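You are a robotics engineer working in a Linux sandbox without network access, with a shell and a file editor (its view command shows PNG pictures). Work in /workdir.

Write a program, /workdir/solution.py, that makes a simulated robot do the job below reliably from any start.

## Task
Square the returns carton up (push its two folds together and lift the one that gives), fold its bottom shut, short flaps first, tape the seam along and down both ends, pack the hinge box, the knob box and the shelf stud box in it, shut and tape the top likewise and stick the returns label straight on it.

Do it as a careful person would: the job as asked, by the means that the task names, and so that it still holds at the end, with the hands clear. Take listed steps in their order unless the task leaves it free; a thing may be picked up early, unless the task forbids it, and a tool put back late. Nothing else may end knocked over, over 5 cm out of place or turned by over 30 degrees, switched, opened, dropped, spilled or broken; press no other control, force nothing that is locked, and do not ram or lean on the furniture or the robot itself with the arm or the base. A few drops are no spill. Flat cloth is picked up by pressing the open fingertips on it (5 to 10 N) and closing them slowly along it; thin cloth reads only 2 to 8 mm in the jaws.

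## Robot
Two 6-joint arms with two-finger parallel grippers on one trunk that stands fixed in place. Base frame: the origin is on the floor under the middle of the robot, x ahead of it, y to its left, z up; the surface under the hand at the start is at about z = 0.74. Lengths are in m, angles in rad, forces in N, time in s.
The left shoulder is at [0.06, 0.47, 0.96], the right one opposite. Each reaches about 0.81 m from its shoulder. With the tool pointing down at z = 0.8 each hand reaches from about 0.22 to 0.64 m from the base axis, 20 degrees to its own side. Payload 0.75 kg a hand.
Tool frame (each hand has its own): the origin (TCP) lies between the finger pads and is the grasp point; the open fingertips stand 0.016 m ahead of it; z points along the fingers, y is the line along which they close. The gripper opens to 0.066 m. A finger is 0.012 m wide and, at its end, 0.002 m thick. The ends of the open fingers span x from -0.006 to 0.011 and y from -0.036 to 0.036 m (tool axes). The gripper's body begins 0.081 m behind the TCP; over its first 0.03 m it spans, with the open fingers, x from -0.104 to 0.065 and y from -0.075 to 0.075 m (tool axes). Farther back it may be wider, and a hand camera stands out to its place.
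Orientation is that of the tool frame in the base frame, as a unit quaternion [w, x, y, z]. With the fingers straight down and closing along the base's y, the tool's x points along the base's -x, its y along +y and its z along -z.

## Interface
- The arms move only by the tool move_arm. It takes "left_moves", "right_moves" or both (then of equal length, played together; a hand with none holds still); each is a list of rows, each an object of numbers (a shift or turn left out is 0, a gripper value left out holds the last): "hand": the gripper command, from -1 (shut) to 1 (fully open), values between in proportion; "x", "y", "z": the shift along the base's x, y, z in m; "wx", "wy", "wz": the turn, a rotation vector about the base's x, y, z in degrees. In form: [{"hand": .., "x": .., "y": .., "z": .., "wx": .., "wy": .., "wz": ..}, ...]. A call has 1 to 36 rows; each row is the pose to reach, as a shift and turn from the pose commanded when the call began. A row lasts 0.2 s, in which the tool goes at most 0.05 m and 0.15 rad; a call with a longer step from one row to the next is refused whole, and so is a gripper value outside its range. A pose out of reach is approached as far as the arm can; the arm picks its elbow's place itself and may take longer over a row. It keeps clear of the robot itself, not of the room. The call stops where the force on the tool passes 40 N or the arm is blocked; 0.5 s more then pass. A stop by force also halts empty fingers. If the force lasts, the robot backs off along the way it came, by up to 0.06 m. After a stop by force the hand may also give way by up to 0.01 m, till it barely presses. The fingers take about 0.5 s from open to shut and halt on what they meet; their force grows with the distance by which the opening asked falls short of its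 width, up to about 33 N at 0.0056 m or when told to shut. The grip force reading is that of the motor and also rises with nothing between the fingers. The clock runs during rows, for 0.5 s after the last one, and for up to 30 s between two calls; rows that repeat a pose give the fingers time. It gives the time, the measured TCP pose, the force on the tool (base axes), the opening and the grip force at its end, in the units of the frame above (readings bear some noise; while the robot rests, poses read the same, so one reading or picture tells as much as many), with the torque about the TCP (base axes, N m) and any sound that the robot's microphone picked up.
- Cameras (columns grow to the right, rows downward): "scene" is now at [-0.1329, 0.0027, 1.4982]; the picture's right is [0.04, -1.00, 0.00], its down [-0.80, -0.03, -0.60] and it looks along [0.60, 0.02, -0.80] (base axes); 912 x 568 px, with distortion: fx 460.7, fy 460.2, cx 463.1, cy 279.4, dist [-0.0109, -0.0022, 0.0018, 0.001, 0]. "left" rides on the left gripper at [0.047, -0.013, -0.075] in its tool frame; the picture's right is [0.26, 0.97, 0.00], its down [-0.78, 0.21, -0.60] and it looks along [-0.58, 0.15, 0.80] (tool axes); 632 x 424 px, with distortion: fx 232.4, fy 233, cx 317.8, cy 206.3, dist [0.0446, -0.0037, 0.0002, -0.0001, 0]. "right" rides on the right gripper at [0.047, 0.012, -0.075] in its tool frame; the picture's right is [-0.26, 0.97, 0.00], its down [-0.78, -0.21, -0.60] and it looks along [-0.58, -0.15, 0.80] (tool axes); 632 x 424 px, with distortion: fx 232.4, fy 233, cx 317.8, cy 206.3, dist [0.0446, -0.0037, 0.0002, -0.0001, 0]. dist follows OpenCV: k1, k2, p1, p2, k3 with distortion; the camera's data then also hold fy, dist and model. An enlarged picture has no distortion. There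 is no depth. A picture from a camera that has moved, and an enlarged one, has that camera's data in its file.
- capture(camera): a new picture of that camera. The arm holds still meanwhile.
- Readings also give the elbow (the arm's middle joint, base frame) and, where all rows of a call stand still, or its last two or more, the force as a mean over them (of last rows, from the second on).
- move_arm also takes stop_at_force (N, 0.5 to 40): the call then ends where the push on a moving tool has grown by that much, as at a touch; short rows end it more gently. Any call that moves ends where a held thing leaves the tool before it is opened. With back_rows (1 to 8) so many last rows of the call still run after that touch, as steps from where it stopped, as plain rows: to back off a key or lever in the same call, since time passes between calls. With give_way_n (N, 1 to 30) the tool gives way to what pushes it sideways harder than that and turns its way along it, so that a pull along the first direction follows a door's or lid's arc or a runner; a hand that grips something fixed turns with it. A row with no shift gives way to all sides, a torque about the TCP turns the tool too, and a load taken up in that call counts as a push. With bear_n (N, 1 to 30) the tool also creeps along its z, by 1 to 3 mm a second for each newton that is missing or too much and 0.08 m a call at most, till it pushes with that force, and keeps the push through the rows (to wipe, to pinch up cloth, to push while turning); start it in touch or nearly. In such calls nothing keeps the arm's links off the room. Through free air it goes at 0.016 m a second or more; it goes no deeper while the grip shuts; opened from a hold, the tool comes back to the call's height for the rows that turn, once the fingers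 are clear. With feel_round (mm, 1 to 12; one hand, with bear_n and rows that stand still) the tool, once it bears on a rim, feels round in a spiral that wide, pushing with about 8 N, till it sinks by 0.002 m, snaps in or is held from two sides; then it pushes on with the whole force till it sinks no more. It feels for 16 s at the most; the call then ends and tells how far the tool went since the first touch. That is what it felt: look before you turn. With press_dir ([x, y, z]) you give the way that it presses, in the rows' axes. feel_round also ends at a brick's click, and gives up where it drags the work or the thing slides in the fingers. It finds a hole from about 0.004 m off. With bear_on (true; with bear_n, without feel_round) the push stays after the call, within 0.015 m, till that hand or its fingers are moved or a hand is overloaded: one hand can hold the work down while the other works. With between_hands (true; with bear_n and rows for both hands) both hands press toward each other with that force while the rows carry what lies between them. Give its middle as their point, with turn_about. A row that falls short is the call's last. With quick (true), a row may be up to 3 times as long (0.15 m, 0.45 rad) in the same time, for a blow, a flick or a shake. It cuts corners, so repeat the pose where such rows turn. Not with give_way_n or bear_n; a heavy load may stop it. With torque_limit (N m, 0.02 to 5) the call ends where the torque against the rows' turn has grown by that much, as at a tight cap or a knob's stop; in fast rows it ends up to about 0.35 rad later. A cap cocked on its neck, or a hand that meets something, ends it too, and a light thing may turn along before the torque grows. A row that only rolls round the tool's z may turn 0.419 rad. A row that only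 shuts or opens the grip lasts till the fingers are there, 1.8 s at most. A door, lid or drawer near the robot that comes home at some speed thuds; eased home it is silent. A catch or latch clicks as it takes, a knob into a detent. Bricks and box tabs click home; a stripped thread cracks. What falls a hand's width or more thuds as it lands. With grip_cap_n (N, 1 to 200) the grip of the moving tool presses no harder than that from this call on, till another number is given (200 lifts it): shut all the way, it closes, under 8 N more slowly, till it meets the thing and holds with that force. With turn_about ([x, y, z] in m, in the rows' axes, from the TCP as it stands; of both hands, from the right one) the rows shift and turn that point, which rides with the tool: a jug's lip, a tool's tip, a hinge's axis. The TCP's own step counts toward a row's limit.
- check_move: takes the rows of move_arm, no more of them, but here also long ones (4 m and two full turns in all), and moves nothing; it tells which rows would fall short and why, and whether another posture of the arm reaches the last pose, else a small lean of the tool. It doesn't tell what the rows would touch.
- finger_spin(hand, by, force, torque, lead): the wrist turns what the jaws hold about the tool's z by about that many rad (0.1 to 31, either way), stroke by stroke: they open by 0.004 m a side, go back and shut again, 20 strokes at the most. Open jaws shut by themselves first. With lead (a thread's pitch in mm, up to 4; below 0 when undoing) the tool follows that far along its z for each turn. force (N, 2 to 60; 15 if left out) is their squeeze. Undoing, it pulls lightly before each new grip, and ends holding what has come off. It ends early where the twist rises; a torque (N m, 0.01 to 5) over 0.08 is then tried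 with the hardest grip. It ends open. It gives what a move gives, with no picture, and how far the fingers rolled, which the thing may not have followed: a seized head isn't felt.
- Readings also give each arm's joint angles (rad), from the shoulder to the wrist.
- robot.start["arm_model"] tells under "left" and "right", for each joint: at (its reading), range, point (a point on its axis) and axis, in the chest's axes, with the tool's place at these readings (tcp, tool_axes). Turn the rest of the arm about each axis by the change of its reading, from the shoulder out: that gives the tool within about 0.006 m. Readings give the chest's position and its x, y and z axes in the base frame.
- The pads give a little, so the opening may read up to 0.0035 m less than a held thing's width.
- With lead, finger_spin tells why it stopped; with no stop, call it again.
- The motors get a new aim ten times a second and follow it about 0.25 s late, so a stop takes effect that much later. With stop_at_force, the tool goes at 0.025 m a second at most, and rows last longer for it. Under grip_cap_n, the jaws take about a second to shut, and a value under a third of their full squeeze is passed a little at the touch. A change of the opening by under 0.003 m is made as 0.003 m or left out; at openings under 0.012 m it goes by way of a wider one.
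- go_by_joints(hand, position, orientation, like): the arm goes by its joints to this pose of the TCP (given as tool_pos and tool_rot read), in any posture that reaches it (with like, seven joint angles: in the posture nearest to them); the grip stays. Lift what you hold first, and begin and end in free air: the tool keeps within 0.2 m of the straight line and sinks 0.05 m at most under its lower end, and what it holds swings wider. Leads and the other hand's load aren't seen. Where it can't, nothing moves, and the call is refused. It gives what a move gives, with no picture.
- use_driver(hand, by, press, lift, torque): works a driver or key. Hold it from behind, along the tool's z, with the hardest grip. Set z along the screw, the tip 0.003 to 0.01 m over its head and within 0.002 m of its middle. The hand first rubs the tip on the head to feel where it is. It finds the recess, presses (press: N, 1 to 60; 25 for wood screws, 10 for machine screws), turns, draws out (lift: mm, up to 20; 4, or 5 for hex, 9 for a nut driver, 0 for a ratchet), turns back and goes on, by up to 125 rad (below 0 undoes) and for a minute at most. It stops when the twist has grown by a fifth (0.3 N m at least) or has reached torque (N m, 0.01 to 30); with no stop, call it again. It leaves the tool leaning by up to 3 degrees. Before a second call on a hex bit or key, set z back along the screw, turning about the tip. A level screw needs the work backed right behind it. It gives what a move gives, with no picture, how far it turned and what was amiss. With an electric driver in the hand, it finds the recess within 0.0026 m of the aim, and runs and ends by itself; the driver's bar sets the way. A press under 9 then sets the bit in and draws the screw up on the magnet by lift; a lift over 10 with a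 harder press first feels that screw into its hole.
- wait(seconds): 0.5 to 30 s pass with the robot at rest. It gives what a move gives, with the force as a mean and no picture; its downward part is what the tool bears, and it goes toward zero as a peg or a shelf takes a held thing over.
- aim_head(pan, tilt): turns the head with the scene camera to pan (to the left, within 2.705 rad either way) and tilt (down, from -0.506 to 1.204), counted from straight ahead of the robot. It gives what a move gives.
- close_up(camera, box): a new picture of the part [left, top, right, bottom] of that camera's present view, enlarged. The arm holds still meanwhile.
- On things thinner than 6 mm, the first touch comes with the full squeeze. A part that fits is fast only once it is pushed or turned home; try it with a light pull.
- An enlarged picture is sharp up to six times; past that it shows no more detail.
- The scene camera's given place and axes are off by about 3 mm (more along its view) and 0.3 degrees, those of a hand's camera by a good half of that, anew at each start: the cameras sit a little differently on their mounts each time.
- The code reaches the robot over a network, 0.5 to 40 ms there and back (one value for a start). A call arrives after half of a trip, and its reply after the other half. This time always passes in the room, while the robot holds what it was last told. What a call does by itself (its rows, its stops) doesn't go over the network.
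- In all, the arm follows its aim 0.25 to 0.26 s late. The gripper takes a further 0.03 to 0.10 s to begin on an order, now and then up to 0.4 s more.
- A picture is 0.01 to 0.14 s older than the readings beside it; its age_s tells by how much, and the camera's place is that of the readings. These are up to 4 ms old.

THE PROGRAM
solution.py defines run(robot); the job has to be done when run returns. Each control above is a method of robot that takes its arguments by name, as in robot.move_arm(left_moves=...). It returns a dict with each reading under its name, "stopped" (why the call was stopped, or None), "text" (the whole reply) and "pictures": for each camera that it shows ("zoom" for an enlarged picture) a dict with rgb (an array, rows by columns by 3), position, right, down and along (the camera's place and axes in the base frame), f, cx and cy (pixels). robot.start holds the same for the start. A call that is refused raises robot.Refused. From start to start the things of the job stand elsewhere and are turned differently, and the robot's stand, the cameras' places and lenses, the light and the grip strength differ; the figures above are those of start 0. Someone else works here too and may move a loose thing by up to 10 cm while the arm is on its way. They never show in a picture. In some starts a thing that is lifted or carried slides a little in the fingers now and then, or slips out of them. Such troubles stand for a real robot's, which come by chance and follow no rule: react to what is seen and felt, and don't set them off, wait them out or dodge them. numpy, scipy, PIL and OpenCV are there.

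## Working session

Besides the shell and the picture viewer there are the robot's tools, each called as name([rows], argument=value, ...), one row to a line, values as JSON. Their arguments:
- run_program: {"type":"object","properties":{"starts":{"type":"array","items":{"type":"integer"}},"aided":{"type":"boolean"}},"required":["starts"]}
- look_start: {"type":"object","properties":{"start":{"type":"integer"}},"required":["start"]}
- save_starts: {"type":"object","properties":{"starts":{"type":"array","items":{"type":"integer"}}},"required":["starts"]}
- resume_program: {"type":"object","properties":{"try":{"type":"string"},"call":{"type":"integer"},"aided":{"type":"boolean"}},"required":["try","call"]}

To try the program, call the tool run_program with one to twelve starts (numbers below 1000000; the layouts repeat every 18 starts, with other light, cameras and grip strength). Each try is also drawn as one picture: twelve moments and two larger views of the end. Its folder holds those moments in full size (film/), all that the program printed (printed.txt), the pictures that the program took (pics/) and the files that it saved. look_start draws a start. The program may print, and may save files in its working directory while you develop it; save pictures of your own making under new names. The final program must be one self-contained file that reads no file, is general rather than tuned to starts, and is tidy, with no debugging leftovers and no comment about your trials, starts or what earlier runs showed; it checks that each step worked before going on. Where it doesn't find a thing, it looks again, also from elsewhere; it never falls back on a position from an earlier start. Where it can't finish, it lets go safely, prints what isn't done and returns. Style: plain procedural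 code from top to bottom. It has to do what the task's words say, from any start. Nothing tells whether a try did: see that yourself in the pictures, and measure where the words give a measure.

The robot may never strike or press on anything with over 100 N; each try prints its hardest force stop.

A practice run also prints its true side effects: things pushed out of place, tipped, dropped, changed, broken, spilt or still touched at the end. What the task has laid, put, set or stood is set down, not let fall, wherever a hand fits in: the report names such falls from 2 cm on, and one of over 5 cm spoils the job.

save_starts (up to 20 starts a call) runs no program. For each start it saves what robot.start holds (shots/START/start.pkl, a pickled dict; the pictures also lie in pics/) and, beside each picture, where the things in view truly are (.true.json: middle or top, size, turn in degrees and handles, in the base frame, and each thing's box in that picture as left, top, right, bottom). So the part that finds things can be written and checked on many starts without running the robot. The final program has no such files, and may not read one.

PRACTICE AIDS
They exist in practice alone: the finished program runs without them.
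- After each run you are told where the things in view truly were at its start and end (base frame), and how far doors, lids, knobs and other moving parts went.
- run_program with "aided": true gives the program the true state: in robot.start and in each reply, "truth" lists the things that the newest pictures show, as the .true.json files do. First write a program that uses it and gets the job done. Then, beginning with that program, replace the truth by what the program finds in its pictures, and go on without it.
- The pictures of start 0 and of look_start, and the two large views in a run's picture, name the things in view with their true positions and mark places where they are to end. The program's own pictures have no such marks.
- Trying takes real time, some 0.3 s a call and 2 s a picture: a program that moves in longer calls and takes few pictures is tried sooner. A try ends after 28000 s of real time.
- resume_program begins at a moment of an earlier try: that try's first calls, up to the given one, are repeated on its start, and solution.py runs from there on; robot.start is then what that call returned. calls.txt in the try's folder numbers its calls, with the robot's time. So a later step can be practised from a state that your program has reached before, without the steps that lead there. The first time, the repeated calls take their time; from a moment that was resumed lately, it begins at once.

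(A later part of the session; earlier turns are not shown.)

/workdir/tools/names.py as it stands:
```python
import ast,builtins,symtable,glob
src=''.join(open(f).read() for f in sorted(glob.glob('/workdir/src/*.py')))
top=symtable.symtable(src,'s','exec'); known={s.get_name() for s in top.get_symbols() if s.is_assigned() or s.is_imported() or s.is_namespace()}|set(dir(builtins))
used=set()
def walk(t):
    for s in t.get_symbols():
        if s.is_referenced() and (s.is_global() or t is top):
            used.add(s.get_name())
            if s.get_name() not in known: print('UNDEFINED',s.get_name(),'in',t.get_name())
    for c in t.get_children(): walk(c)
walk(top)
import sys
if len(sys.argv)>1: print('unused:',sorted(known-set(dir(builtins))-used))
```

```bash
cd /workdir && rm -rf dev/src_164 && cp -r src dev/src_164 && cat src/c_poses.py src/d_places.py
```

```text
# ------------------------------------------------------ poses for the steps
# Each function gives poses, or (left, right) pairs of them, for a carton whose middle is at O and whose seam
# has the heading yaw. The same poses serve to choose the places to work at and to do the work.

def dragging(hand, point, lean, swerve=0):
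    """Shut fingertips on a point, leaning out from the shoulder."""
    return tip_at(point, leaning(heading(bearing(point - shoulder(hand)) + swerve), lean), -1, TIP_EDGE)


def showing(hand, x, y, way, lean, roll):
    """Open fingers over the table, side on to the head."""
    side = SIDE[hand]
    return tip_at(vec(x, y * side - 0.05, 0.875), leaning(heading(way * side), lean) @ turn(Z, roll * side), 1)


def on_box(centre, way, lean, above, grip):
    """Fingers astride a box whose length lies along way."""
    return tip_at(at_height(centre, TABLE + 0.015 + above) + way * 0.017, leaning(way, lean), grip)


def at_folds(F, yaw, gap, skew=0):
    """Open fingertips against the two folds of the lying carton, whose walls stand at skew."""
    u, share = heading(yaw), max(skew - 25, 0) / 65
    return (tip_at(F - u * (0.185 + gap), leaning(u, 45 + 5 * share), 1),
            tip_at(F + u * (0.035 + gap + 0.15 * cos(skew)) + Z * 0.15 * sin(skew), leaning(-u, 30 + 25 * share), 1))


def on_flap(hinge, yaw, rise, grip):
    """Pinches a flap that points from its hinge toward the robot, risen by some degrees."""
    along = Z * sin(rise) - heading(yaw + 90) * cos(rise)
    return hinge + along * 0.055, axes(-along, heading(yaw)), grip


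def upper_hinge(F, yaw, skew):
    """Where the upper bottom flap of the lying tube is hinged."""
    return F + heading(yaw) * (0.15 * cos(skew) - 0.075) - heading(yaw + 90) * 0.05 + Z * (0.004 + 0.15 * sin(skew))


def standing_up(O, skew):
    """Carries the upper bottom flap of the lying tube up and over, so that it comes to stand around O."""
    height = 0.15 * sin(skew)
    feet = at_height(O, TABLE) - X * height / 2 - Y * 0.04 * cos(skew)
    radius, last = np.hypot(0.175, height), np.degrees(np.arctan2(0.175, -height))
    return [on_flap(feet + (Z * sin(a) - X * cos(a)) * radius, -90, rise, -1)
            for a, rise in zip(np.linspace(75, last, 5), np.linspace(75, 88, 5))]


def short_flap_pinch(O, yaw, skew, lean, grip, bends=(0, 0)):
    """Fingers astride both short flaps of the standing tube, which are bent inward by some degrees."""
    u, e = heading(yaw), heading(yaw + skew)
    pair = []
    for s, bend in zip((-1, 1), bends):
        out = np.cross(e, Z) * s
        along = Z * cos(lean) + out * sin(lean)
        pair.append((O + u * s * 0.1115 - e * 0.015 + Z * 0.048 + (Z * cos(bend) - out * sin(bend)) * 0.055,
                     turn(np.cross(e, along), 22) @ axes(-along, -e), grip))
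    return pair


def folding(O, way, half, angle, radius, lean):
    """Open fingers on the backs of two facing flaps that stand at an angle; way runs from the left to the right one."""
    spot = vec(-0.006 + 0.017 * np.clip((angle - 30) / 50, 0, 1), 0, 0.016)
    return [tip_at(O + Z * 0.05 - inward * half + (inward * sin(angle) + Z * cos(angle)) * radius
                   + (Z * sin(angle) - inward * cos(angle)) * 0.0035, leaning(inward, lean), 1, spot)
            for inward in (way, -way)]


def first_folds(O, yaw):
    return [folding(O - Z * 0.002, heading(yaw), 0.11, *stage) for stage in (
        (-25, 0.062, 38), (15, 0.062, 38), (35, 0.06, 38), (55, 0.055, 38), (75, 0.05, 38), (110, 0.042, 38),
        (138, 0.04, 32))]


def deep_folds(O, yaw):
    """Shut fingertips push the short flaps on, down between the standing long ones and out toward their walls."""
    u, n = heading(yaw), heading(yaw + 90)
    return [[tip_at(O + Z * 0.0475 + n * 0.03 - inward * 0.11 + (inward * sin(angle) + Z * cos(angle)) * radius
                    + (Z * sin(angle) - inward * cos(angle)) * 0.005, axes(n * 0.32 + inward * slant - Z, -n), -1)
             for inward in (u, -u)] for angle, radius, slant in (
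        (40, 0.055, 0.35), (70, 0.05, 0.35), (95, 0.047, 0.32), (120, 0.043, 0.24), (145, 0.04, 0.12), (170, 0.04, 0.03))]


def closing(O, yaw, angle, backer=None):
    """Open fingers on the backs of both long flaps; a backer stays against its wall instead."""
    return [folding(O + Z * 0.001 + heading(yaw) * 0.01, heading(yaw - 90), 0.075,
                    *((0, -0.015, 45) if hand == backer else (angle, 0.064 - angle * 1e-4, 55)))[i]
            for i, hand in enumerate(HANDS)]


def turning(O, yaw, corner, gap, shut=True):
    """Open fingers astride two opposite corners; corner is the heading in which the left one of these points.

    The hands lie flatter and lower on a carton that is not shut, to keep off its standing flaps.
    """
    u, n, out = heading(yaw), heading(yaw + 90), heading(corner)
    lean, height = (38, 0.025) if shut else (58, -0.005)
    swerve = np.clip(90 - corner, -28, 28)
    spot = u * HALF_LONG * np.sign(out @ u) + n * HALF_WIDE * np.sign(out @ n) + out * gap - heading(corner - swerve) * 0.033
    way, middle = heading(corner + swerve), O + Z * height
    return tip_at(middle + spot, leaning(-way, lean), 1), tip_at(middle - spot, leaning(way, lean), 1)


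def turning_round(O, shut=True):
    """The ends of the strokes that turn the carton all the way round."""
    return [turning(O, corner - side, corner, 0.02, shut) for corner in (44, 136) for side in (45, 135)]


def lid(O):
    """The middle of the carton's shut upper face."""
    return O + Z * 0.055


def on_lid(O, yaw, along, across, above, hand, grip):
    """Fingertips on the shut long flaps, reaching in from the hand's side."""
    n = heading(yaw + 90)
    return tip_at(lid(O) + heading(yaw) * along + n * across + Z * above, leaning(-n * SIDE[hand], 58), grip, TIP_EDGE)


def holding_seam(O, yaw, above):
    """The left fingers come down along the swing of their flap, lie across the near half of the seam and keep both flaps down."""
    return on_lid(O, yaw, -0.071, max(0.4 * above - 0.029, -0.021), above, 'left', 0)


def backing(O, yaw, gap):
    """The open left fingertips stand behind the near wall, opposite the tape gun's roller."""
    u = heading(yaw)
    return tip_at(lid(O) - u * (HALF_LONG + gap) - Z * 0.03, leaning(u, 28), 1, vec(-0.006, 0, 0.016))


def gun_axes(yaw, tilt):
    nose = heading(yaw) * cos(tilt) - Z * sin(tilt)
    top = heading(yaw) * sin(tilt) + Z * cos(tilt)
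    return np.column_stack([nose, top, np.cross(nose, top)])


def gun_in_hand():
    """The gun's middle and axes in the right tool's frame."""
    return S['gun in hand']


def roller_in_hand():
    offset, in_hand = gun_in_hand()
    return offset + in_hand @ ROLLER


def gun_load():
    offset, in_hand = gun_in_hand()
    return offset + np.vstack([gun_parts()['roll'][::3], gun_parts()['roller'][::5]]) @ in_hand.T


def holding_gun(point, R, spot=ROLLER):
    """The right hand's pose that gives the gun the axes R and puts a spot of it on a point."""
    offset, in_hand = gun_in_hand()
    return tip_at(point, R @ in_hand.T, -1, offset + in_hand @ spot)


def rolling_up(gun, swerve):
    """From the gun on its side, the right hand rolls it upright on its nose, and lifts it."""
    middle, R = lying_gun(*gun)
    nose, upright = middle + R @ NOSE, gun_axes(swerve, 40)
    return ([holding_gun(nose + Z * 0.005 * min(share * 10, 1), part_turn(R, upright, share), NOSE)
             for share in np.linspace(0, 0.7, 8)] + [holding_gun(nose + vec(-0.05, 0, 0.08), upright, NOSE)])


def hanging(gun, goal, side, lean):
    """The right hand lifts the gun by its handle's end, and lowers it at goal so that its nose trails and it lies down."""
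    (middle, R), (there, Q) = lying_gun(*gun), lying_gun(*goal)
    down = leaning(Q[:, 0] * side * gun[3] * goal[3], 0)
    return ([(middle + R @ GUN_END + Z * up, leaning(R[:, 0] * side, lean), -1) for up in (-0.005, 0.15, 0.31)]
            + [(there + Q @ (GUN_END + X * on) + Z * up, turn(np.cross(Q[:, 0], Z), tilt) @ down, -1) for on, up, tilt in (
                (0.2, 0.3, 0), (0.2, 0.29, 40), (0.13, 0.262, 40), (0.06, 0.24, 40), (-0.02, 0.19, 35), (-0.02, 0.12, 20), (0, 0, 0))])


def towing(gun, side, lean):
    """The right hand pulls a gun that stands on its edge to the free table, and rolls it until it tips onto its plate."""
    ahead = heading(gun[2])
    R = leaning(ahead * side, lean)
    here, there = (at_height(middle, TABLE + 0.045) - ahead * 0.105 for middle in (gun, GUN_YARD))
    return [(here - Z * 0.023, R, -1), (here, R, -1), (there, R, -1), (there, turn(ahead, -22 * gun[3]) @ R, -1)]


def taping(O, yaw, along, above, tilt=96):
    """The gun, nose down, with its roller's axle this far along the seam and over the lid.

    At the usual tilt the push on the lid shows as a torque on the grip, but not as one that pries it open.
    """
    return holding_gun(lid(O) + heading(yaw) * along + Z * above, gun_axes(yaw, tilt))


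def rolling_over(O, yaw, roll, gap, pitch, lean=62):
    """The left fingertips are the pivot; the open right hand rolls the carton by the other long wall.

    Only the very ends of the fingers grip on card, so the right hand has to stay nearly square to the wall.
    """
    n, up = heading(yaw + 90), Z * cos(roll) + heading(yaw) * sin(roll)
    R, middle = axes(n * cos(pitch) - up * sin(pitch), -up * cos(pitch) - n * sin(pitch)), O + up * 0.016
    return (tip_at(middle + n * (HALF_WIDE + gap) + Z * 0.004, leaning(heading(yaw * 0.5 - 80), lean), -1),
            tip_at(middle - n * (HALF_WIDE + gap), R, 1, vec(0.002, 0, 0.016)))


def flipping(start, yaw, end, end_yaw, gap=0):
    high = at_height(start, 0.945), at_height(end, 0.935)
    return ([rolling_over(start, yaw, 180, gap, -10)]
            + [rolling_over(high[0] + (high[1] - high[0]) * k, yaw + (end_yaw - yaw) * k, 180 - 180 * k, gap, 6 * k - 3)
               for k in np.linspace(0, 1, 13)]
            + [rolling_over(end + Z * 0.02, end_yaw, 0, gap, 5, 48), rolling_over(end, end_yaw, 0, gap, 7, 46)])


def releasing(O, yaw):
    return [rolling_over(O + Z * up, yaw, 0, gap, pitch, 46) for up, gap, pitch in ((0.003, 0.014, 8), (0.03, 0.032, 14), (0.14, 0.05, 40))]


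def beside(O, yaw, across, above, lean):
    """Open fingertips at both sides of the seam."""
    n = heading(yaw + 90)
    return [tip_at(O + Z * above + n * s * across, leaning(-n * s, lean), 1) for s in (1, -1)]


def spreading(O, yaw):
    return [beside(O, yaw, *stage) for stage in (
        (0.04, 0.15, 45), (0.04, 0.103, 42), (0.09, 0.098, 40), (0.115, 0.078, 35), (0.12, 0.053, 32), (0.117, 0.03, 30))]


def in_carton(O, yaw, along, above, across=0):
    """The left hand with a box across the open carton, this far above its floor; near an end it leans off the flap."""
    n = heading(yaw + 90)
    middle = O + heading(yaw) * along + n * (across - 0.003)
    p, R, _ = on_box(middle, -n, 16, 0.007 + above, None)
    lean = turn(n, 600 * (np.clip(along, -0.027, 0.027) - along))
    return at_height(middle, p[2]) + lean @ ((p - middle) * FLAT), lean @ R, None


def entering(O, yaw):
    """The left hand brings a box in over the spread long flap, between the standing short ones."""
    return [in_carton(O, yaw, 0, above, across) for above, across in ((0.175, 0.2), (0.17, 0.07), (0.125, 0))]


def short_folds(O, yaw):
    """Shut fingertips reach in from the sides: the left behind the near flap, the right behind the far one."""
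    u = heading(yaw)
    stages = [(angle, np.interp(angle, (50, 130), (0.058, 0.046)), np.interp(angle, (0, 140), (45, 20)))
              for angle in (-30, *range(0, 161, 10))]
    return [[tip_at(O + Z * 0.0475 - inward * 0.11 + (inward * sin(angle) + Z * cos(angle)) * radius
                    + (Z * sin(angle) - inward * cos(angle)) * 0.006, leaning(heading(yaw + way), lean), -1)
             for inward, way in ((u, -65), (-u, 82))] for angle, radius, lean in stages]


def long_folds(O, yaw):
    """The long flaps are started from outside, those of the top from below, as they have been spread."""
    start = ([closing(O, yaw, -45)] if O[2] == BOTTOM_UP else
             [beside(O, yaw, *stage) for stage in ((0.175, 0.06, 55), (0.135, 0.068, 55), (0.11, 0.098, 55))])
    return start + [closing(O, yaw, angle) for angle in range(0, 33, 4)]


def holding_label(point, yaw, pitch, grip):
    """The left hand, closing up and down, with its fingers pitched down along the heading yaw."""
    z = heading(yaw) * cos(pitch) - Z * sin(pitch)
    return point, axes(z, heading(yaw + 90)), grip


def at_feeder(label, along, above, pitch, swerve):
    """Half open fingertips, one over the other, this far in from the label's free end."""
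    centre, yaw = label
    R = holding_label(centre, yaw + swerve, pitch, None)[1]
    return tip_at(centre + heading(yaw) * (along - LABEL_LONG / 2) + Z * above, R, 0.4)


def label_spot(O, yaw):
    return lid(O) + heading(yaw + 90) * 0.025


def over_lid(O, yaw, above, held=(0 * Z, np.eye(3))):
    """The left hand holds the label's near end over its place; held is that end and its axes in the tool's frame."""
    end, R, _ = holding_label(label_spot(O, yaw) - heading(yaw) * 0.056 + Z * above, yaw, 20, -1)
    return tip_at(end, R @ held[1].T, -1, held[0])


def showing_label(O, yaw):
    """The left hand holds the label where the head sees it, past the fingers, in front of the lid."""
    return holding_label(lid(O) + vec(-0.095, 0.03, 0.09), yaw - 15, 20, -1)


def dabbing(point, yaw):
    return tip_at(point, leaning(heading(yaw + 90), 30), -1, TIP_EDGE)


# ---------------------------------------------------------- places to work
# For a carton over the origin with its seam at some heading, each to_... function gives what a step needs:
# the poses of the left hand, those of the right hand, points that the carton and the tape gun take up,
# and how far behind the table's near edge the carton's middle has to lie. Any further items are ways of a hand
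# to something else, of which the carton has to leave one open.

PLACES = np.array([(x, y, 0) for x in np.arange(0.31, 0.52, 0.01) for y in np.arange(-0.3, 0.1, 0.01)])
SEAM_YAWS = (-20, -30, -10, 0, 10)
SETBACK = {BOTTOM_UP: 0.115, UPRIGHT: 0.085}
LYING, BOTTOM, TOP = Z * TABLE, Z * BOTTOM_UP, Z * UPRIGHT


def footprint(yaw, half_long=HALF_LONG, half_wide=HALF_WIDE):
    return [heading(yaw) * a * half_long + heading(yaw + 90) * b * half_wide + Z * 0.75
            for a in np.linspace(-1, 1, 7) for b in np.linspace(-1, 1, 5)]


def to_square(yaw):
    left, right = zip(at_folds(LYING - heading(yaw) * 0.006, yaw, 0.026), at_folds(LYING, yaw, 0, 40))
    pinch = on_flap(upper_hinge(LYING, yaw, 48), yaw, 45, 0.6)
    return (left, right + (at_folds(LYING, yaw, 0, 88)[1], pinch, shifted(pinch, -0.03 * pinch[1][:, 2])),
            footprint(yaw, 0.18, 0.117), 0.06)


def to_stand(yaw):
    left, right = short_flap_pinch(BOTTOM, yaw, 48, 15, 0.6)
    return [left], [right] + standing_up(BOTTOM, 48), footprint(yaw, 0.165, 0.07), 0.09


def to_fold_short(yaw):
    pairs = [short_flap_pinch(BOTTOM, yaw, skew, 4, -1) for skew in (70, 90, 120, 150)]
    return (*zip(*pairs, *first_folds(BOTTOM, yaw), *deep_folds(BOTTOM, yaw)), footprint(yaw), 0.1)


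def to_turn(z, shut):
    disc = [point for yaw in range(0, 180, 30) for point in footprint(yaw, HALF_LONG + 0.01, HALF_WIDE + 0.008)]
    return lambda yaw: (*zip(*turning_round(Z * z, shut)), disc, SETBACK[z])


def to_tape(z):
    def needs(yaw):
        poses = [taping(Z * z, yaw, *spot) for spot in ((-0.015, 0.012), (0.11, 0.06), (0.155, 0.05, WALL_TILT), (0.155, -0.045, WALL_TILT))]
        gun = hand_points(poses, gun_load())[:, len(GRIPPER) + len(FINGERS):].reshape(-1, 3)
        return [holding_seam(Z * z, yaw, 0), backing(Z * z, yaw, 0.015)], poses, footprint(yaw) + list(gun), SETBACK[z]
    return needs


def to_shut(z):
    def needs(yaw):
        left, right = zip(*long_folds(Z * z, yaw)[::2], *[closing(Z * z, yaw, angle, hand) for angle in (60, 90) for hand in HANDS])
        hold, tape, solid, setback = to_tape(z)(yaw)
        return [*left, *hold, holding_seam(Z * z, yaw, 0.075)], [*right, *tape], solid, setback
    return needs


def to_lift(yaw):
    return (*zip(*flipping(BOTTOM, yaw, TOP, yaw)[:2]), footprint(yaw), 0.11)


def to_pack(yaw):
    left, right = zip(*flipping(BOTTOM, yaw, TOP, yaw)[1:], *releasing(TOP, yaw), *spreading(TOP, yaw), *short_folds(TOP, yaw)[::2])
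    boxes = [in_carton(TOP, yaw, along, above) for _, along, above in PACKING] + entering(TOP, yaw)[1:]
    legs = [heading(yaw) * 0.17 * cos(a) + heading(yaw + 90) * side * HALF_WIDE + Z * (0.937 + 0.17 * sin(a))
            for a in (-40, -20, 0, 20) for side in (-1, 1)]
    shut_left, shut_right, solid, setback = to_shut(UPRIGHT)(yaw)
    return list(left) + boxes + shut_left, list(right) + shut_right, solid + legs, setback


def to_label(yaw):
    spot, u = label_spot(TOP, yaw), heading(yaw)
    return ([showing_label(TOP, yaw), over_lid(TOP - u * 0.028, yaw, 0.01)],
            [dabbing(spot + u * along, yaw) for along in (-0.04, 0.05)], footprint(yaw), 0.085, *label_ways())


def margin(needs, yaw, blocks, places):
    left, right, solid, setback, *passages = needs(yaw)
    margins = [clearance(np.array(solid), blocks, places), places[:, 0] - S['near edge'] - setback]
    if passages:
        carton = [block(TOP, yaw, 2 * HALF_LONG, 2 * HALF_WIDE, lid(TOP)[2])]
        margins.append(np.max([clearance(hand_points(way).reshape(-1, 3), carton, -places) for way in passages], axis=0))
    return np.min(margins + [ease(hand, poses, blocks, places) for hand, poses in zip(HANDS, (left, right)) if poses], axis=0)


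def choose(needs, yaws, here, blocks):
    """The place near here and the heading that suit a step best, and the margin that they leave."""
    best = None
    for rank, yaw in enumerate(yaws):
        margins = margin(needs, yaw, blocks, PLACES)
        scores = np.minimum(margins, 0.025) - 0.05 * np.linalg.norm(PLACES - here * FLAT, axis=1) - 0.001 * rank
        if best is None or scores.max() > best[0]:
            best = scores.max(), PLACES[scores.argmax()], yaw, margins[scores.argmax()]
    return best[1:]


def suits(needs, O, yaw, best):
    """Whether the step can as well be done where the carton is."""
    return margin(needs, yaw, obstacles('carton'), (O * FLAT)[None])[0] > min(0.012, best - 0.006)


def plan_work():
    """Notes the room that the work on the carton will take, so that the boxes can be kept out of it."""
    blocks = obstacles('carton', *BOXES)
    here, yaw = S['carton']
    cloud = []
    for needs, yaws in ((to_square, (-90, -80, -100)), (to_stand, [-90]), (to_fold_short, [-90]),
                        (to_turn(BOTTOM_UP, False), [0]), (to_shut(BOTTOM_UP), SEAM_YAWS),
                        (to_turn(BOTTOM_UP, True), [0]), (to_pack, SEAM_YAWS)):
        here, yaw, _ = choose(needs, yaws, here, blocks)
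        left, right, solid, _ = needs(yaw)
        cloud += [here + solid, here + hand_points(list(left) + list(right)).reshape(-1, 3)]
    S['work room'] = np.vstack(cloud)
    S['packing place'] = here, yaw
```

```bash
cd /workdir && cat src/e_find.py src/k_label.py src/z_run.py
```

```text
# ---------------------------------------------------------- keeping track

def face(pan, tilt=0.9):
    if S.get('gaze') != (pan, tilt):
        call('aim_head', pan=pan, tilt=tilt)
        S['gaze'] = pan, tilt
    return look()


def search(what, finder):
    """Looks for a thing from the head; if need be with the empty hands out of the way and from other angles."""
    found = finder(face(-0.1))
    if found:
        return found
    stand_clear([hand for hand in HANDS if not S['busy'][hand]])
    for gaze in ((-0.1, 0.95), (-0.5, 0.9), (0.3, 0.9), (-0.1, 0.7)):
        found = finder(face(*gaze))
        if found:
            face(-0.1)
            return found
    raise RuntimeError('I cannot find ' + what)


def see(what, finder, place):
    """Finds a thing in an enlarged view of where it was, else by a search."""
    if what in S:
        found = finder(look_close(place(S[what]), 0.3))
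        if found and np.linalg.norm(place(found) - place(S[what])) < 0.06:
            S[what] = found
            return found
    found = search('the ' + what, finder)
    S[what] = finder(look_close(place(found), 0.3)) or found
    return S[what]


def box_block(name, centre, yaw):
    return block(centre, yaw, *BOXES[name][1:3], TABLE + BOXES[name][3])


def see_box(name):
    """Finds a box from the head or, where something hides it, with the left hand's camera."""
    try:
        see(name, lambda picture: find_box(picture, name), lambda found: found[0])
    except RuntimeError:
        S[name] = peer_for_box(name)
    S['blocks'][name] = [box_block(name, *S[name])]
    return S[name]


def peer_for_box(name):
    last = [S[name][0]] if name in S else []
    for spot in last + [vec(x, y, 0) for y in (0.3, 0.1, -0.1) for x in (0.3, 0.5)]:
        way = unit((spot - shoulder('left')) * FLAT)
        pose = raised('left', tip_at(at_height(spot, 0.96) - way * 0.06, leaning(way, 10), 1), 0.01)
        if ease('left', [pose], obstacles())[0] > 0:
            travel(left=pose, exact=False)
            found = find_box(look('left'), name)
            if found:
                return found
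    raise RuntimeError('I cannot find the ' + name)


def note_label(centre, yaw):
    S['label'] = centre, yaw
    S['blocks']['feeder'] = [block(centre + heading(yaw) * 0.026, yaw, 0.12, 0.118, LABEL_HEIGHT),
                             block(centre, yaw, LABEL_LONG, LABEL_WIDE, LABEL_HEIGHT)]


def see_label():
    note_label(*see('label', find_label, lambda found: found[0]))


def follow_label():
    """Notes where the label and its feeder are now, if all of the label is in sight."""
    note_label(*find_label(look_close(S['label'][0], 0.3), 0.92) or S['label'])


def see_gun():
    found = see('tape gun', find_gun, lambda found: lying_gun(*found)[0])
    middle, R = lying_gun(*found)
    top = TABLE + (0.058 if abs(found[3]) == 1 else 0.13)
    S['blocks']['gun'] = [block(middle + R @ spot, found[2], length, width, top) for spot, length, width in (
        (ROLL, 0.1, 0.1), (vec(-0.09, -0.0175, 0), 0.13, 0.024), (vec(0.11, -0.035, 0), 0.09, 0.06))]
    return found


def note_carton(O, yaw, shape):
    """Notes where the carton is; shape holds the corners of its panels for a carton over the origin along x."""
    size = np.ptp(shape, axis=(0, 1))
    S['carton'], S['carton shape'], S['carton panels'] = (O, yaw), shape, shape @ turn(Z, yaw).T + O * FLAT
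    S['blocks']['carton'] = [block(O, yaw, size[0], size[1], shape[..., 2].max() + 0.004)]


def see_carton(parts, z, rest=(), steps=(), stiffness=0.0):
    """Finds the carton by a model of it; gives the model's values after x, y and yaw."""
    O, yaw = S['carton']

    def finder(picture):
        values, match = find_carton(picture, parts, (O[0], O[1], yaw, *rest), (0.01, 0.01, 4, *steps), stiffness)
        return match > 0.82 and list(values)

    x, y, yaw, *rest = finder(look_close(at_height(O, z + 0.03), 0.46)) or search('the carton', finder)
    note_carton(vec(x, y, z), yaw, parts(0, 0, 0, *rest))
    return rest


def follow_carton():
    """Notes where the carton is now, unless the hands hide it. Gives how far it has shifted and turned."""
    (O, yaw), shape = S['carton'], S['carton shape']
    (x, y, now), match = find_carton(look_close(O + Z * 0.03, 0.46), lambda x, y, yaw: shape @ turn(Z, yaw).T + (x, y, 0),
                                     (O[0], O[1], yaw), (0.01, 0.01, 4))
    if match > 0.82:
        note_carton(vec(x, y, O[2]), now, shape)
    return np.linalg.norm(S['carton'][0] - O), abs(S['carton'][1] - yaw)


def lid_in_view(picture, length, width):
    O, yaw = S['carton']
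    return draw(picture, [cuboid(lid(O), turn(Z, yaw), vec(length, width, 0))]) > 0


def approach(left=None, right=None):
    """Brings the hands up to the carton as it was last seen, and makes sure that it has not been moved meanwhile."""
    travel(left, right)
    shift, turned = follow_carton()
    require(shift < 0.016 and turned < 8, 'the carton has been moved')


def see_flat():
    see_carton(lambda x, y, yaw: lying_panels(x, y, yaw, 2), TABLE)
    return S['carton']


def see_tube(skew):
    """Finds the carton on its feet with all flaps open; gives the angle between its walls and its short flaps' bends."""
    skew, *flaps = see_carton(lambda *values: standing_panels(BOTTOM_UP, *values), BOTTOM_UP, (skew, 0, 0, 0, 0),
                              (8, 10, 10, 10, 10), vec(0, 0, 0, 0, 1, 1, 1, 1) * 0.001)
    return skew, flaps[2:]


def see_standing():
    """Finds the squared carton, whose upper flaps stand about as noted (long ones, short ones)."""
    z, (long, short) = S['carton'][0][2], S['flaps']
    if min(long, short) >= 90:
        see_carton(lambda x, y, yaw: standing_panels(z, x, y, yaw, 90, 90, 90, 90, 90), z)
    else:
        see_carton(lambda x, y, yaw, *flaps: standing_panels(z, x, y, yaw, 90, *flaps), z, (long, long, short, short),
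                   (10, 10, 10, 10), vec(0, 0, 0, 1, 1, 1, 1) * 0.001)
    return S['carton']


def survey():
    stand_clear()
    S['near edge'], S['left edge'], S['blocks']['leaflet'], S['drawings'] = search('the table', find_table)
    see_label()
    see_gun()
    for name in BOXES:
        see_box(name)
    card = search('the carton', lambda picture: patches(morph(picture['card'], cv2.MORPH_OPEN, 3), 1))[0]
    S['carton'] = on_level(S['scene view'], middle_of(card), TABLE), -90
    see_flat()
    see_flat()


def adopt(offsets):
    S['eye offsets'] = offsets[:6]
    for hand, (azimuth, upper, elbow, *wrist) in zip(HANDS, offsets[6:].reshape(2, 6)):
        S['joint offsets'][hand] = vec(azimuth, upper, upper + elbow, *wrist)


def calibrate():
    """Shows the fingertips to the head in many poses, and finds from that how its camera and the joints are off."""
    adopt(np.zeros(18))
    sightings = []
    for stance in ((0.38, 0.4, -70, 10, 0), (0.36, 0.34, 30, 10, 0), (0.36, 0.36, -120, 35, 0), (0.46, 0.3, -130, 20, -60),
                   (0.46, 0.16, -100, 35, 0), (0.42, 0.1, -120, 40, -45), (0.42, 0.1, -90, 60, 0), (0.36, 0.1, -90, 65, 80),
                   (0.4, 0.1, -60, 45, 45), (0.36, 0.1, -90, 15, 0)):
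        poses = {hand: showing(hand, *stance) for hand in HANDS if ease(hand, [showing(hand, *stance)], obstacles())[0] > 0.01}
        if poses:
            travel(**poses, exact=False)
        for hand in poses:
            picture = look_close(as_read(hand)[0], 0.2)
            for side in (1, -1):
                pixel = find_fingertip(picture, as_read(hand), side)
                if pixel is not None:
                    camera = {key: picture[key] for key in ('position', 'right', 'down', 'along', 'f', 'cx', 'cy')}
                    sightings.append((hand, as_read(hand), side, camera, pixel))
    require(min(sum(seen[0] == hand for seen in sightings) for hand in HANDS) > 4, 'I cannot see my fingertips')
    usual = np.r_[0.003, 0.003, 0.007, np.radians([0.3, 0.3, 0.3] + [0.4, 0.4, 0.4, 2, 2, 3] * 2)]

    def misfit(shares):
        adopt(shares * usual)
        misses = []
        for hand, pose, side, camera, pixel in sightings:
            p, R, _ = offset(hand, pose)
            miss = (project(true_view(camera, 'scene'), p + R @ (FINGERTIP * (1, side, 1))) - pixel) / camera['f'] / 0.002
            misses.append(miss / np.sqrt(1 + np.linalg.norm(miss) / 2))
        return np.concatenate(misses + [shares])

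    adopt(least_squares(misfit, np.zeros(18), max_nfev=15).x * usual)


def get_bearings():
    persist(survey)
    persist(calibrate)
    persist(survey)
    plan_work()


# --------------------------------------------------------------- the label

def label_ways():
    """The ways of pinching the label and peeling it off that suit the left arm; askew only if none is straight."""
    for swerves in ([0], [0, -8, 8, -15, 15]):
        ways = [[at_feeder(S['label'], along + 0.005 * S['misses']['label'], above, pitch, swerve) for along, above in (
            (-0.025, 0.008), (0.015, -0.001), (0.009, 0.004), (-0.004, 0.028), (-0.034, 0.12))]
            for swerve in swerves for pitch in (25, 35, 45, 52, 17)]
        margins = [ease('left', way, obstacles('feeder', 'carton'))[0] for way in ways]
        if max(margins) > 0.012:
            break
    return [way for way, room in zip(ways, margins) if room > min(0.018, max(margins) - 0.004)]


def take_label():
    """Pinches the label's free end, peels it off its feeder and sees how it sits in the fingers."""
    stand_clear()
    see_label()
    O, yaw = arrange(to_label, SEAM_YAWS)
    stand_clear()
    follow_label()
    ways = label_ways()
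    way = ways[easiest('left', ways, obstacles('feeder'), 0.015)[1]]
    travel(left=way[0])
    move(left=way[1], speed=0.05)
    settle(['left'])
    grip(['left'], -1)
    S['busy']['left'], S['load']['left'] = 'label', [vec(x, y * z, z) for x in (-0.04, 0.04) for y in (-0.2, 0.2) for z in (0.02, 0.11)]
    S['misses']['label'] += 1
    move(left=[gripping(pose, -1) for pose in way[2:]], speed=0.04)
    travel(left=showing_label(O, yaw))
    follow_carton()
    pose = measured('left')
    picture = look_close(pose[0] + pose[1][:, 2] * 0.05, 0.24)
    held = find_held_label(picture, pose, lid_in_view(picture, 0.21, 0.14))
    require(held, 'the fingers have missed the label')
    return held


def stick_label(held):
    """Lets the label down straight, as its glue takes at the first touch; sticks its far end, lets go and presses it on all along."""
    O, yaw = S['carton']
    u, n, spot = heading(yaw), heading(yaw + 90), label_spot(O, yaw)
    move(left=over_lid(O, yaw, 0.085, held), speed=0.08)
    settle(['left'])
    move(left=over_lid(O, yaw, 0.034, held), speed=0.05)
    lower('left', over_lid(O, yaw, 0.012, held))
    travel(right=dabbing(spot + u * 0.04 + Z * 0.025, yaw))
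    require(press(['right'], 0.012), 'the fingertip has missed the label')
    grip(['left'], -0.6)
    p, R, _ = aim('left')
    move(left=[(p + (Z * 0.003 - u * 0.014) * k, turn(n, 5 * k) @ R, None) for k in (1, 2, 3)], speed=0.04)
    S['busy']['left'], S['load']['left'] = None, ()
    nudge(['left'], Z * 0.06, speed=0.06)
    stand_clear(['left'])
    for along in (0.02, 0, -0.02, -0.04, 0.05):
        move(right=[aim('right', Z * 0.05), dabbing(spot + u * along + Z * 0.012, yaw)], speed=0.1)
        press(['right'], 0.012)
    nudge(['right'], Z * 0.07)
    stand_clear(['right'])
    O, yaw = see_standing()
    found = find_laid_label(look_close(lid(O), 0.26), label_spot(O, yaw))
    require(found, 'the label is not on the carton')
    require(abs(wrap(found[1] - yaw, 180)) < 10, 'the label has gone on crooked')


# ------------------------------------------------------------------ the job

def back_out(hand):
    """Lifts the hand a little; near the carton, so far that it and its load are clear of any flap."""
    points = hand_points([aim(hand)], S['load'][hand])[0]
    near = points[distance(points * FLAT, S['blocks'].get('carton', [])) < 0.03, 2]
    rise = max(S['carton'][0][2] + 0.135 - near.min(), 0.05) if len(near) else 0.05
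    move(**{hand: raised(hand, aim(hand), rise)}, speed=0.12)


def let_go(hands=HANDS):
    """Lays down what the hands still hold, opens them and brings them to rest."""
    call('wait', seconds=1.5)
    for hand in hands:
        held = S['busy'][hand]
        if held == 'tape gun' and opening(hand) > 0.01 or held in BOXES and opening(hand) > 0.022:
            back_out(hand)
            try:
                put_gun_back() if held == 'tape gun' else put_box_back(hand)
                continue
            except RuntimeError:
                if S['busy'][hand] and opening(hand) > 0.01:
                    take_stock([hand], True)
                    press([hand], 0.006, 0.3)
        S['busy'][hand], S['load'][hand] = None, ()
        if held != 'seam':
            grip([hand], max(jaws(opening(hand) + 0.02), 0))
    for hand in hands:
        back_out(hand)
    stand_clear(hands)


def persist(action, *arguments, hands=HANDS):
    """Runs an action that starts from what it sees; after trouble, lets go and runs it anew, three times in all."""
    for _ in range(2):
        try:
            return action(*arguments)
        except RuntimeError as trouble:
            print('Trying again, because', trouble)
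            let_go(hands)
    return action(*arguments)


def square_up():
    persist(push_folds)
    persist(stand_up)
    follow_label()
    persist(make_square)


def shut_bottom():
    if S['flaps'][1] < 70:
        lay_short_flaps()
    if S['flaps'][1] < 90:
        arrange(to_fold_short, [-90])
        sink_short_flaps()
    arrange(to_shut(BOTTOM_UP), SEAM_YAWS)
    fold_long()


def pack():
    follow_label()
    clear_boxes(-0.01)
    persist(turn_over)
    persist(spread_flaps)
    for name, along, above in PACKING:
        persist(pack_box, name, along, above)


def shut_top():
    if S['flaps'][1] < 90:
        if S['flaps'][0] > -30:
            spread_flaps()
        fold_short()
    fold_long()


def run(robot):
    start_up(robot)
    steps = [('finding the things', get_bearings), ('clearing the table', clear_boxes),
             ('squaring the carton up', square_up), ('folding its bottom shut', lambda: persist(shut_bottom)),
             ('taping its bottom', tape_seam), ('packing the boxes', pack),
             ('folding its top shut', lambda: persist(shut_top)), ('taping its top', tape_seam),
             ('labelling it', lambda: stick_label(persist(take_label)))]
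    try:
        while steps:
            steps[0][1]()
            del steps[0]
        print('The carton is packed, taped and labelled.')
    except RuntimeError as trouble:
        print('Stopped, because %s. Not done: %s.' % (trouble, ', '.join(what for what, _ in steps)))
        try:
            let_go()
        except RuntimeError as trouble:
            print('The hands are not at rest, because', trouble)
```

```bash
cd /workdir && cat src/g_bottom.py
```

```text
# ------------------------------------------------- squaring and the bottom

def drag_flat(goal, goal_yaw):
    """Slides the flat carton with a fingertip of each hand; if one cannot reach it, with the other's on its middle."""
    F, yaw = S['carton']

    def best_way(hand, spots):
        options = [[dragging(hand, F + (goal - F) * k * FLAT + turn(Z, yaw + (goal_yaw - yaw) * k) @ (*spot, 0.008), lean, swerve)
                    for k in np.linspace(0, 1, 9)] for lean in (20, 35, 50) for swerve in (0, 35, -35) for spot in spots]
        room, best = easiest(hand, options, obstacles('carton'))
        return room, hand, options[best]

    plans = [best_way(hand, [(-along * SIDE[hand], across) for across in (0, -0.085, 0.085) for along in (0.11, 0.15, 0.07)])
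             for hand in HANDS]
    if min(plans)[0] < 0.003:
        plans = [max(best_way(hand, [(0, 0)]) for hand in HANDS)]
    ways = {hand: way for _, hand, way in plans}
    approach(**{hand: shifted(way[0], Z * 0.025) for hand, way in ways.items()})
    require(press(list(ways), 0.011), 'the fingertips have not met the flat carton')
    ends = {hand: measured(hand)[0] + way[-1][0] - way[0][0] for hand, way in ways.items()}
    for i in range(1, 9):
        move(**{hand: shifted(way[i], aim(hand)[0] - way[i - 1][0] + relief(hand, 16)) for hand, way in ways.items()}, speed=0.06)
    for _ in range(3):
        move(**{hand: aim(hand, np.clip(ends[hand] - measured(hand)[0], -0.015, 0.015) * FLAT + relief(hand, 16))
                for hand in ways}, speed=0.06)
    move(**{hand: aim(hand, Z * 0.05 - lag(hand) * FLAT) for hand in ways})
    S['carton'] = at_height(goal, TABLE), goal_yaw if len(ways) == 2 else yaw


def place_flat():
    F, yaw = see_flat()
    goal, goal_yaw, best = choose(to_square, (-90, -80, -100), F, obstacles('carton'))
    for _ in range(5):
        if (suits(to_square, F, yaw, best) and abs(yaw + 90) < 18
                or np.linalg.norm(goal - F * FLAT) < 0.006 and abs(goal_yaw - yaw) < 2):
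            return
        drag_flat(goal, goal_yaw)
        F, yaw = see_flat()


def fold_span():
    """How far the fingertips of the two hands are apart."""
    tips = [p + R @ TIP for p, R, _ in map(measured, HANDS)]
    return np.linalg.norm(tips[0] - tips[1])


def close_in(u):
    """The right fingertips push the carton against the left ones, which stay on the table.

    They have to skim the table: on it they would jam, and a little higher they would ride over the fold.
    """
    floor = measured('right')[0][2] + 0.00005 * force('right')[2]
    for _ in range(70):
        height, borne = measured('right')[0][2] - floor, force('right')[2]
        pressed = lag('right') @ u < -0.013 or force('right') @ u > 14
        if borne > 12 or height < 0.0005 and (pressed or borne > 3):
            step = Z * 0.002
        elif height > 0.002 and (borne > 4 or not pressed):
            step = u * 0.004 if borne > 4 else -Z * 0.002
        elif not pressed:
            step = Z * 0.6 * (0.001 - height) + relief('right', 8) - u * 0.004
        else:
            return
        move(aim('left', relief('left', 9)), aim('right', step), speed=0.03)
    raise RuntimeError('the fingertips have not met the folds')


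def push_folds():
    """Pushes the two folds together and lifts the right one, until the carton opens into a tube."""
    place_flat()
    F, yaw = S['carton']
    u = heading(yaw)
    approach(*[raised(hand, pose, 0.085) for hand, pose in zip(HANDS, at_folds(F, yaw, 0.014))])
    move_both([at_folds(F + Z * 0.028, yaw, 0.014)], speed=0.1)
    settle(HANDS)
    require(press(HANDS, 0.005, hardest=11) and measured('left')[0][2] < TABLE + 0.026, 'the fingertips have not met the table')
    close_in(u)
    move(right=aim('right', Z * 0.085 - u * 0.016), speed=0.06)
    span = fold_span()
    for _ in range(24):
        if fold_span() < span - 0.01 or not move(aim('left', relief('left', 12)), aim('right', Z * 0.001 - u * 0.004), speed=0.012):
            break
    require(fold_span() < span - 0.006, 'the folds do not give')
    move(aim('left', (0.008 - lag('left') @ u) * u), aim('right', (-0.012 - lag('right') @ u) * u), speed=0.05)
    (left, R, _), (right, _, _) = measured('left'), measured('right')
    F = at_height(left + R @ TIP + u * 0.185, TABLE)
    F += heading(yaw + 90) * ((right - left) @ heading(yaw + 90))
    retrim('left', aim('left')[0] - at_folds(F, yaw, 0)[0][0])
    S['trim']['right'] = -u * 0.008, S['trim']['right'][1]
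    require(move_both([at_folds(F, yaw, 0, skew) for skew in (42, 55, 70, 80, 88)], speed=0.05), 'the walls do not rise')
    if distance(hand_points([measured('left')]), obstacles('carton')).min() < 0.025:
        F, by = F + u * 0.025, u * 0.025
        move([aim('left', Z * 0.01), aim('left', Z * 0.012 + by)], [aim('right'), aim('right', by)], speed=0.04)
    call('wait', seconds=20)
    move([aim('left', Z * up - u * back) for up, back in ((0.03, 0.008), (0.07, 0.012), (0.1, 0.03))],
         [at_folds(F, yaw, gap, skew)[1] for gap, skew in ((0.005, 70), (0.005, 55), (0.04, 45))], speed=0.08)
    S['carton'] = F, yaw
    require(see_lying(0) > 28, 'the carton has stayed flat')


def lying_tube(x, y, yaw, skew):
    """The carton on its front wall, whose walls have risen from where it lay flat around (x, y)."""
    return lying_panels(*(vec(x, y, 0) + heading(yaw) * 0.075 * (cos(skew) - 1))[:2], yaw, skew)


def see_lying(stiffness):
    """Finds the lying tube; gives the angle at which its walls stand."""
    return see_carton(lying_tube, TABLE, (45,), (10,), vec(0, 0, 0, stiffness))[0]


def stand_up():
    """Lifts the lying tube by its upper bottom flap and stands it on its top flaps."""
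    stand_clear(['left'])
    skew = see_lying(0.03)
    F, yaw = S['carton']
    O = choose(to_stand, [-90], F, obstacles('carton'))[0] + BOTTOM
    hinge = upper_hinge(F, yaw, skew) + (heading(yaw + 90) - Z) * 0.003 * (1 + S['misses']['flap'])
    pinch = on_flap(hinge, yaw, 45, 0.8)
    over_edge = hinge - heading(yaw + 90) * 0.058 + Z * 0.004, pinch[1], 0.8
    approach(right=shifted(over_edge, -0.048 * pinch[1][:, 2] - heading(yaw + 90) * 0.01))
    move(right=over_edge, speed=0.08)
    move(right=[on_flap(hinge, yaw, 20, -1)[:1] + (pinch[1], -1)] + [gripping(pinch, -1)] * 4, speed=0.04, grip_cap_n=20)
    way = standing_up(O, skew)
    half = (pinch[0] + way[0][0]) / 2 + Z * 0.01, part_turn(pinch[1], way[0][1], 0.5), -1
    require(move(right=[half] + way, speed=0.08), 'the tube has slipped or caught')
    grip(['right'], 0.3)
    move(right=raised('right', aim('right'), 0.05))
    S['blocks']['carton'].append(block(O, -90, 0.33, 0.13, BOTTOM_UP + 0.13))
    stand_clear(['right'])
    picture, steps = look_close(O, 0.46), (0.01, 0.01, 4, 8)
    if (find_carton(picture, lying_tube, (F[0], F[1], yaw, skew), steps)[1] + 0.03
            > find_carton(picture, lambda *values: standing_panels(BOTTOM_UP, *values, 0, 0, 0, 0), (O[0], O[1], -90, skew), steps)[1]):
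        S['misses']['flap'] += 1
        raise RuntimeError('the tube is still lying')
    S['carton'], S['skew'] = (O, -90), skew


def make_square():
    """Pinches both short flaps and bends the walls past square, by more than they spring back.

    The tube is left a shade over square: from there it cannot sag back under the push on its flaps.
    """
    spring, rest = 60, 93
    skew, bends = see_tube(S['skew'])
    goal, _, best = choose(to_fold_short, [-90], S['carton'][0], obstacles('carton'))
    for _ in range(6):
        O, yaw = S['carton']
        if abs(skew - rest - 0.5) < 3 and suits(to_fold_short, O, yaw, best):
            return
        pair = short_flap_pinch(O, yaw, skew, 12, 0.5, bends)
        approach(*[shifted(pose, Z * 0.048) for pose in pair])
        move_both([pair], speed=0.08)
        landed = min(lag(hand)[2] for hand in HANDS) < -0.02
        if not landed:
            grip(HANDS, -1)
        held = not landed and min(opening(hand) for hand in HANDS) > 0.001
        if held:
            bend = lambda *angles: move_both([short_flap_pinch(goal + BOTTOM + Z * 0.005, -90, angle, 3, -1)
                                              for angle in angles], speed=0.1)
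            if skew < rest - 2.5:
                require(bend((skew + 90) / 2, 90, 90 + spring / 2, 90 + spring), 'the walls do not give')
                call('wait', seconds=15)
                bend(90 + spring / 2)
                spring = min(spring + 6, 70)
            bend(rest)
            nudge(HANDS, -Z * 0.007)
            S['carton'], skew = (goal + BOTTOM, -90), rest
        grip(HANDS, 0.3)
        move(*[raised(hand, aim(hand), 0.05) for hand in HANDS])
        stand_clear()
        skew, bends = see_tube(skew)
    require(abs(skew - 90) < 7, 'the carton does not stay square')


def lay_short_flaps():
    """Lays the short bottom flaps down with open fingers, which keep the loose tube square meanwhile."""
    see_tube(93)
    O, yaw = S['carton']
    folds = first_folds(O, yaw)
    approach(*[shifted(pose, Z * 0.04) for pose in folds[0]])
    require(move_both(folds, speed=0.07), 'the short flaps do not give')
    call('wait', seconds=5)
    move_both([folding(O, heading(yaw), 0.11, *stage) for stage in ((100, 0.04, 38), (70, 0.045, 38), (35, 0.06, 38),
                                                                    (-10, 0.08, 38))], speed=0.1)
    S['flaps'] = 0, 70


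def sink_short_flaps():
    """Bends the short bottom flaps far in and holds them, so that they spring back no higher than level."""
    folds = deep_folds(*see_standing())
    approach(*[shifted(pose, Z * 0.03) for pose in folds[0]])
    require(move_both(folds, speed=0.06), 'the short flaps do not give')
    call('wait', seconds=20)
    move_both([folds[3], folds[1], [shifted(pose, Z * 0.04) for pose in folds[0]]], speed=0.1)
    S['flaps'] = 0, 90


# ------------------------------------------------------ turning and shutting

def stroke(goal_yaw, over, goal):
    """Takes the carton by two corners, slides it to over and turns it toward goal_yaw; once there, slides it to goal."""
    O, yaw = S['carton']
    shut = min(S['flaps']) >= 90
    room = lambda a: min(ease(hand, [pose], obstacles('carton'))[0] for hand, pose in zip(HANDS, turning(O, yaw, a, 0.028, shut)))
    corner, by = max(((a, np.clip(a + goal_yaw - yaw, min(a, 42), max(a, 138)) - a)
                      for a in yaw + 45 + 90 * np.arange(-8, 9) if 35 < a < 145),
                     key=lambda option: (min(room(option[0]), -0.008), abs(option[1]) + 100 * room(option[0])))
    last = abs(yaw + by - goal_yaw) < 1
    over, goal = (O + goal) / 2 if last and abs(by) < 30 else over, at_height(goal if last else over, O[2])
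    stage = lambda place, turned, gap: turning(at_height(place, O[2]), yaw + turned, corner + turned, gap, shut)
    approach(*stage(O, 0, 0.028))
    move_both([stage(O, 0, 0.008)], speed=0.08)
    pinch_between(heading(corner), 0.011 if shut else 0.005)
    gap = (aim('left')[0] - aim('right')[0] - np.subtract(*[pose[0] for pose in stage(O, 0, 0)])) @ heading(corner) / 2
    require(move_both([stage(over, by * k, gap) for k in np.linspace(0, 1, 2 + int(abs(by) / 12))]
                      + [stage(goal, by, gap)], speed=0.08), 'the carton does not slide')
    miss = np.mean([pose[0] - measured(hand)[0] for hand, pose in zip(HANDS, stage(goal, by, gap))], axis=0)
    move_both([stage(goal + miss, by, gap), stage(goal + miss / 2, by, 0.035)], speed=0.08)
    S['carton'] = goal, yaw + by


def arrange(needs, yaws, extra=0):
    """Slides and turns the standing carton until it suits a step; extra turns it end for end on the way."""
    O, yaw = see_standing()
    blocks = obstacles('carton')
    over = choose(to_turn(O[2], min(S['flaps']) >= 90), [0], O, blocks)[0]
    goal, goal_yaw, best = choose(needs, yaws, O, blocks)
    ends = 180 * np.floor((yaw - goal_yaw + 100) / 180) + extra
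    for _ in range(8):
        by = goal_yaw + ends - yaw
        if (abs(by) < 6 and np.linalg.norm(goal - O * FLAT) < 0.009
                or abs(by) < (25 if len(yaws) > 1 else 6) and suits(needs, O, yaw - ends, best)):
            break
        persist(stroke, goal_yaw + ends, over, goal)
        halfway = (yaw + 2 * S['carton'][1]) / 3
        O, yaw = see_standing()
        yaw = halfway + wrap(yaw - halfway, 180)
        S['carton'] = O, yaw
    require(abs(goal_yaw + ends - yaw) < 30, 'the carton does not turn')
    S['carton'] = O, yaw - ends
    return S['carton']


def spread_flaps():
    """Bends the long flaps outward, so that the hands can reach into the carton from its sides."""
    O, yaw = see_standing()
    spreads = spreading(O, yaw)
    approach(*spreads[0])
    require(move_both(spreads[1:], speed=0.08), 'the long flaps do not spread')
    call('wait', seconds=2)
    move_both([beside(O, yaw, 0.13, 0.07, 35), beside(O, yaw, 0.15, 0.14, 40)], speed=0.12)
    S['flaps'] = -62, S['flaps'][1]


def fold_short():
    """Bends the short flaps far in and holds them, so that they spring back no higher than level."""
    O, yaw = see_standing()
    folds = short_folds(O, yaw)
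    approach(*[shifted(pose, Z * 0.045) for pose in folds[0]])
    bear_through(folds, 0.05)
    down = all(measured(hand)[0][2] < pose[0][2] + 0.012 for hand, pose in zip(HANDS, folds[-1]))
    call('wait', seconds=20 if down else 0.5)
    ease_off()
    move_both([folds[-4], folds[-7], [shifted(pose, Z * 0.06) for pose in folds[-10]]], speed=0.1)
    S['flaps'] = S['flaps'][0], 90 if down else 50
    require(down, 'a short flap has not gone down')


def crease_long(backer, last):
    """One hand bends its long flap down to an angle while the other backs the carton.

    An arm gives far under the level push. What makes up for that is taken back as the flap goes down, lest the
    fingertips shoot over its edge.
    """
    see_standing()
    for angle in np.linspace(0, last, 13):
        most = np.interp(angle, (35, 70), (0.045, 0.012))
        for hand, (dp, dR) in S['trim'].items():
            S['trim'][hand] = dp - dp * FLAT * (1 - most / max(np.hypot(*dp[:2]), most)), dR
        require(bear_through([closing(*S['carton'], angle, backer)], 0.07), 'a long flap does not give')


def draw_back(lift):
    """Brings the hands back beside the carton, the left one lifted off its flap first."""
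    ways = [[aim(hand, Z * up), shifted(pose, Z * up / 2), pose]
            for hand, pose, up in zip(HANDS, closing(*S['carton'], -45), (lift, 0))]
    ease_off()
    move(*ways, speed=0.12)


def hold_seam():
    """While the right hand keeps its long flap down, the left lays the other one down and takes both over."""
    O, yaw = see_standing()
    n = heading(yaw + 90)
    move(left=[shifted(holding_seam(O, yaw, 0.075), n * 0.09), holding_seam(O, yaw, 0.075)], speed=0.12)
    settle(['left'])
    move(left=holding_seam(O, yaw, 0.02), speed=0.05)
    move(left=retrim('left', (aim('left')[0] - measured('left')[0]) * FLAT), speed=0.05)
    move(left=holding_seam(O, yaw, -0.018), speed=0.05)
    move(right=[aim('right', Z * 0.06 - n * 0.02), aim('right', Z * 0.1 - n * 0.11)], speed=0.12)
    S['flaps'] = 90, 90
    O, yaw = see_standing()
    p, R, _ = measured('left')
    tips = p + R @ TIP_EDGE - lid(O)
    if tips @ heading(yaw + 90) > -0.003 or tips[2] > 0.016 or flap_raised():
        S['flaps'] = 38, 90
        raise RuntimeError('a long flap has sprung up')
    S['busy']['left'] = 'seam'


def flap_raised():
    """Whether the carton looks more as if a long flap had sprung up than as if it were shut."""
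    (O, yaw), picture = S['carton'], look_close(lid(S['carton'][0]), 0.46)
    shut, *sprung = [find_carton(picture, lambda x, y, yaw: standing_panels(O[2], x, y, yaw, 90, *flaps, 90, 90),
                                 (O[0], O[1], yaw), (0.01, 0.01, 4))[1] for flaps in ((90, 90), (40, 90), (90, 40), (15, 90), (90, 15))]
    return max(sprung) > shut + 0.012


def fold_long():
    """Folds the long flaps down and leaves the left hand on them.

    Pushed from one side, a steep flap would tip the carton over; pushed both at once all the way, one would
    give and the carton slide off that way. So they are started together and then bent one at a time.
    """
    folds = long_folds(*see_standing())
    approach(*folds[0])
    if S['flaps'][0] < 12:
        S['flaps'] = 0, 80
        require(bear_through(folds[1:], 0.055), 'the long flaps jam on the short ones')
        S['flaps'] = 12, 90
        draw_back(0)
    crease_long('right', 84)
    S['flaps'] = 25, 90
    draw_back(0.08)
    crease_long('left', 96)
    S['flaps'] = 60, 90
    hold_seam()
```

```bash
cd /workdir && ./b.sh final && python3 tools/names.py u; grep -n -i "truth\|DBG\|open(\|pickle\|import " solution.py; wc solution.py; cp solution.py dev/final_165.py
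```

```text
built final
unused: ['run']
8:import cv2
9:import numpy as np
10:from scipy.optimize import least_squares, minimize
11:from scipy.spatial.transform import Rotation
  2548  16285 118355 solution.py
```

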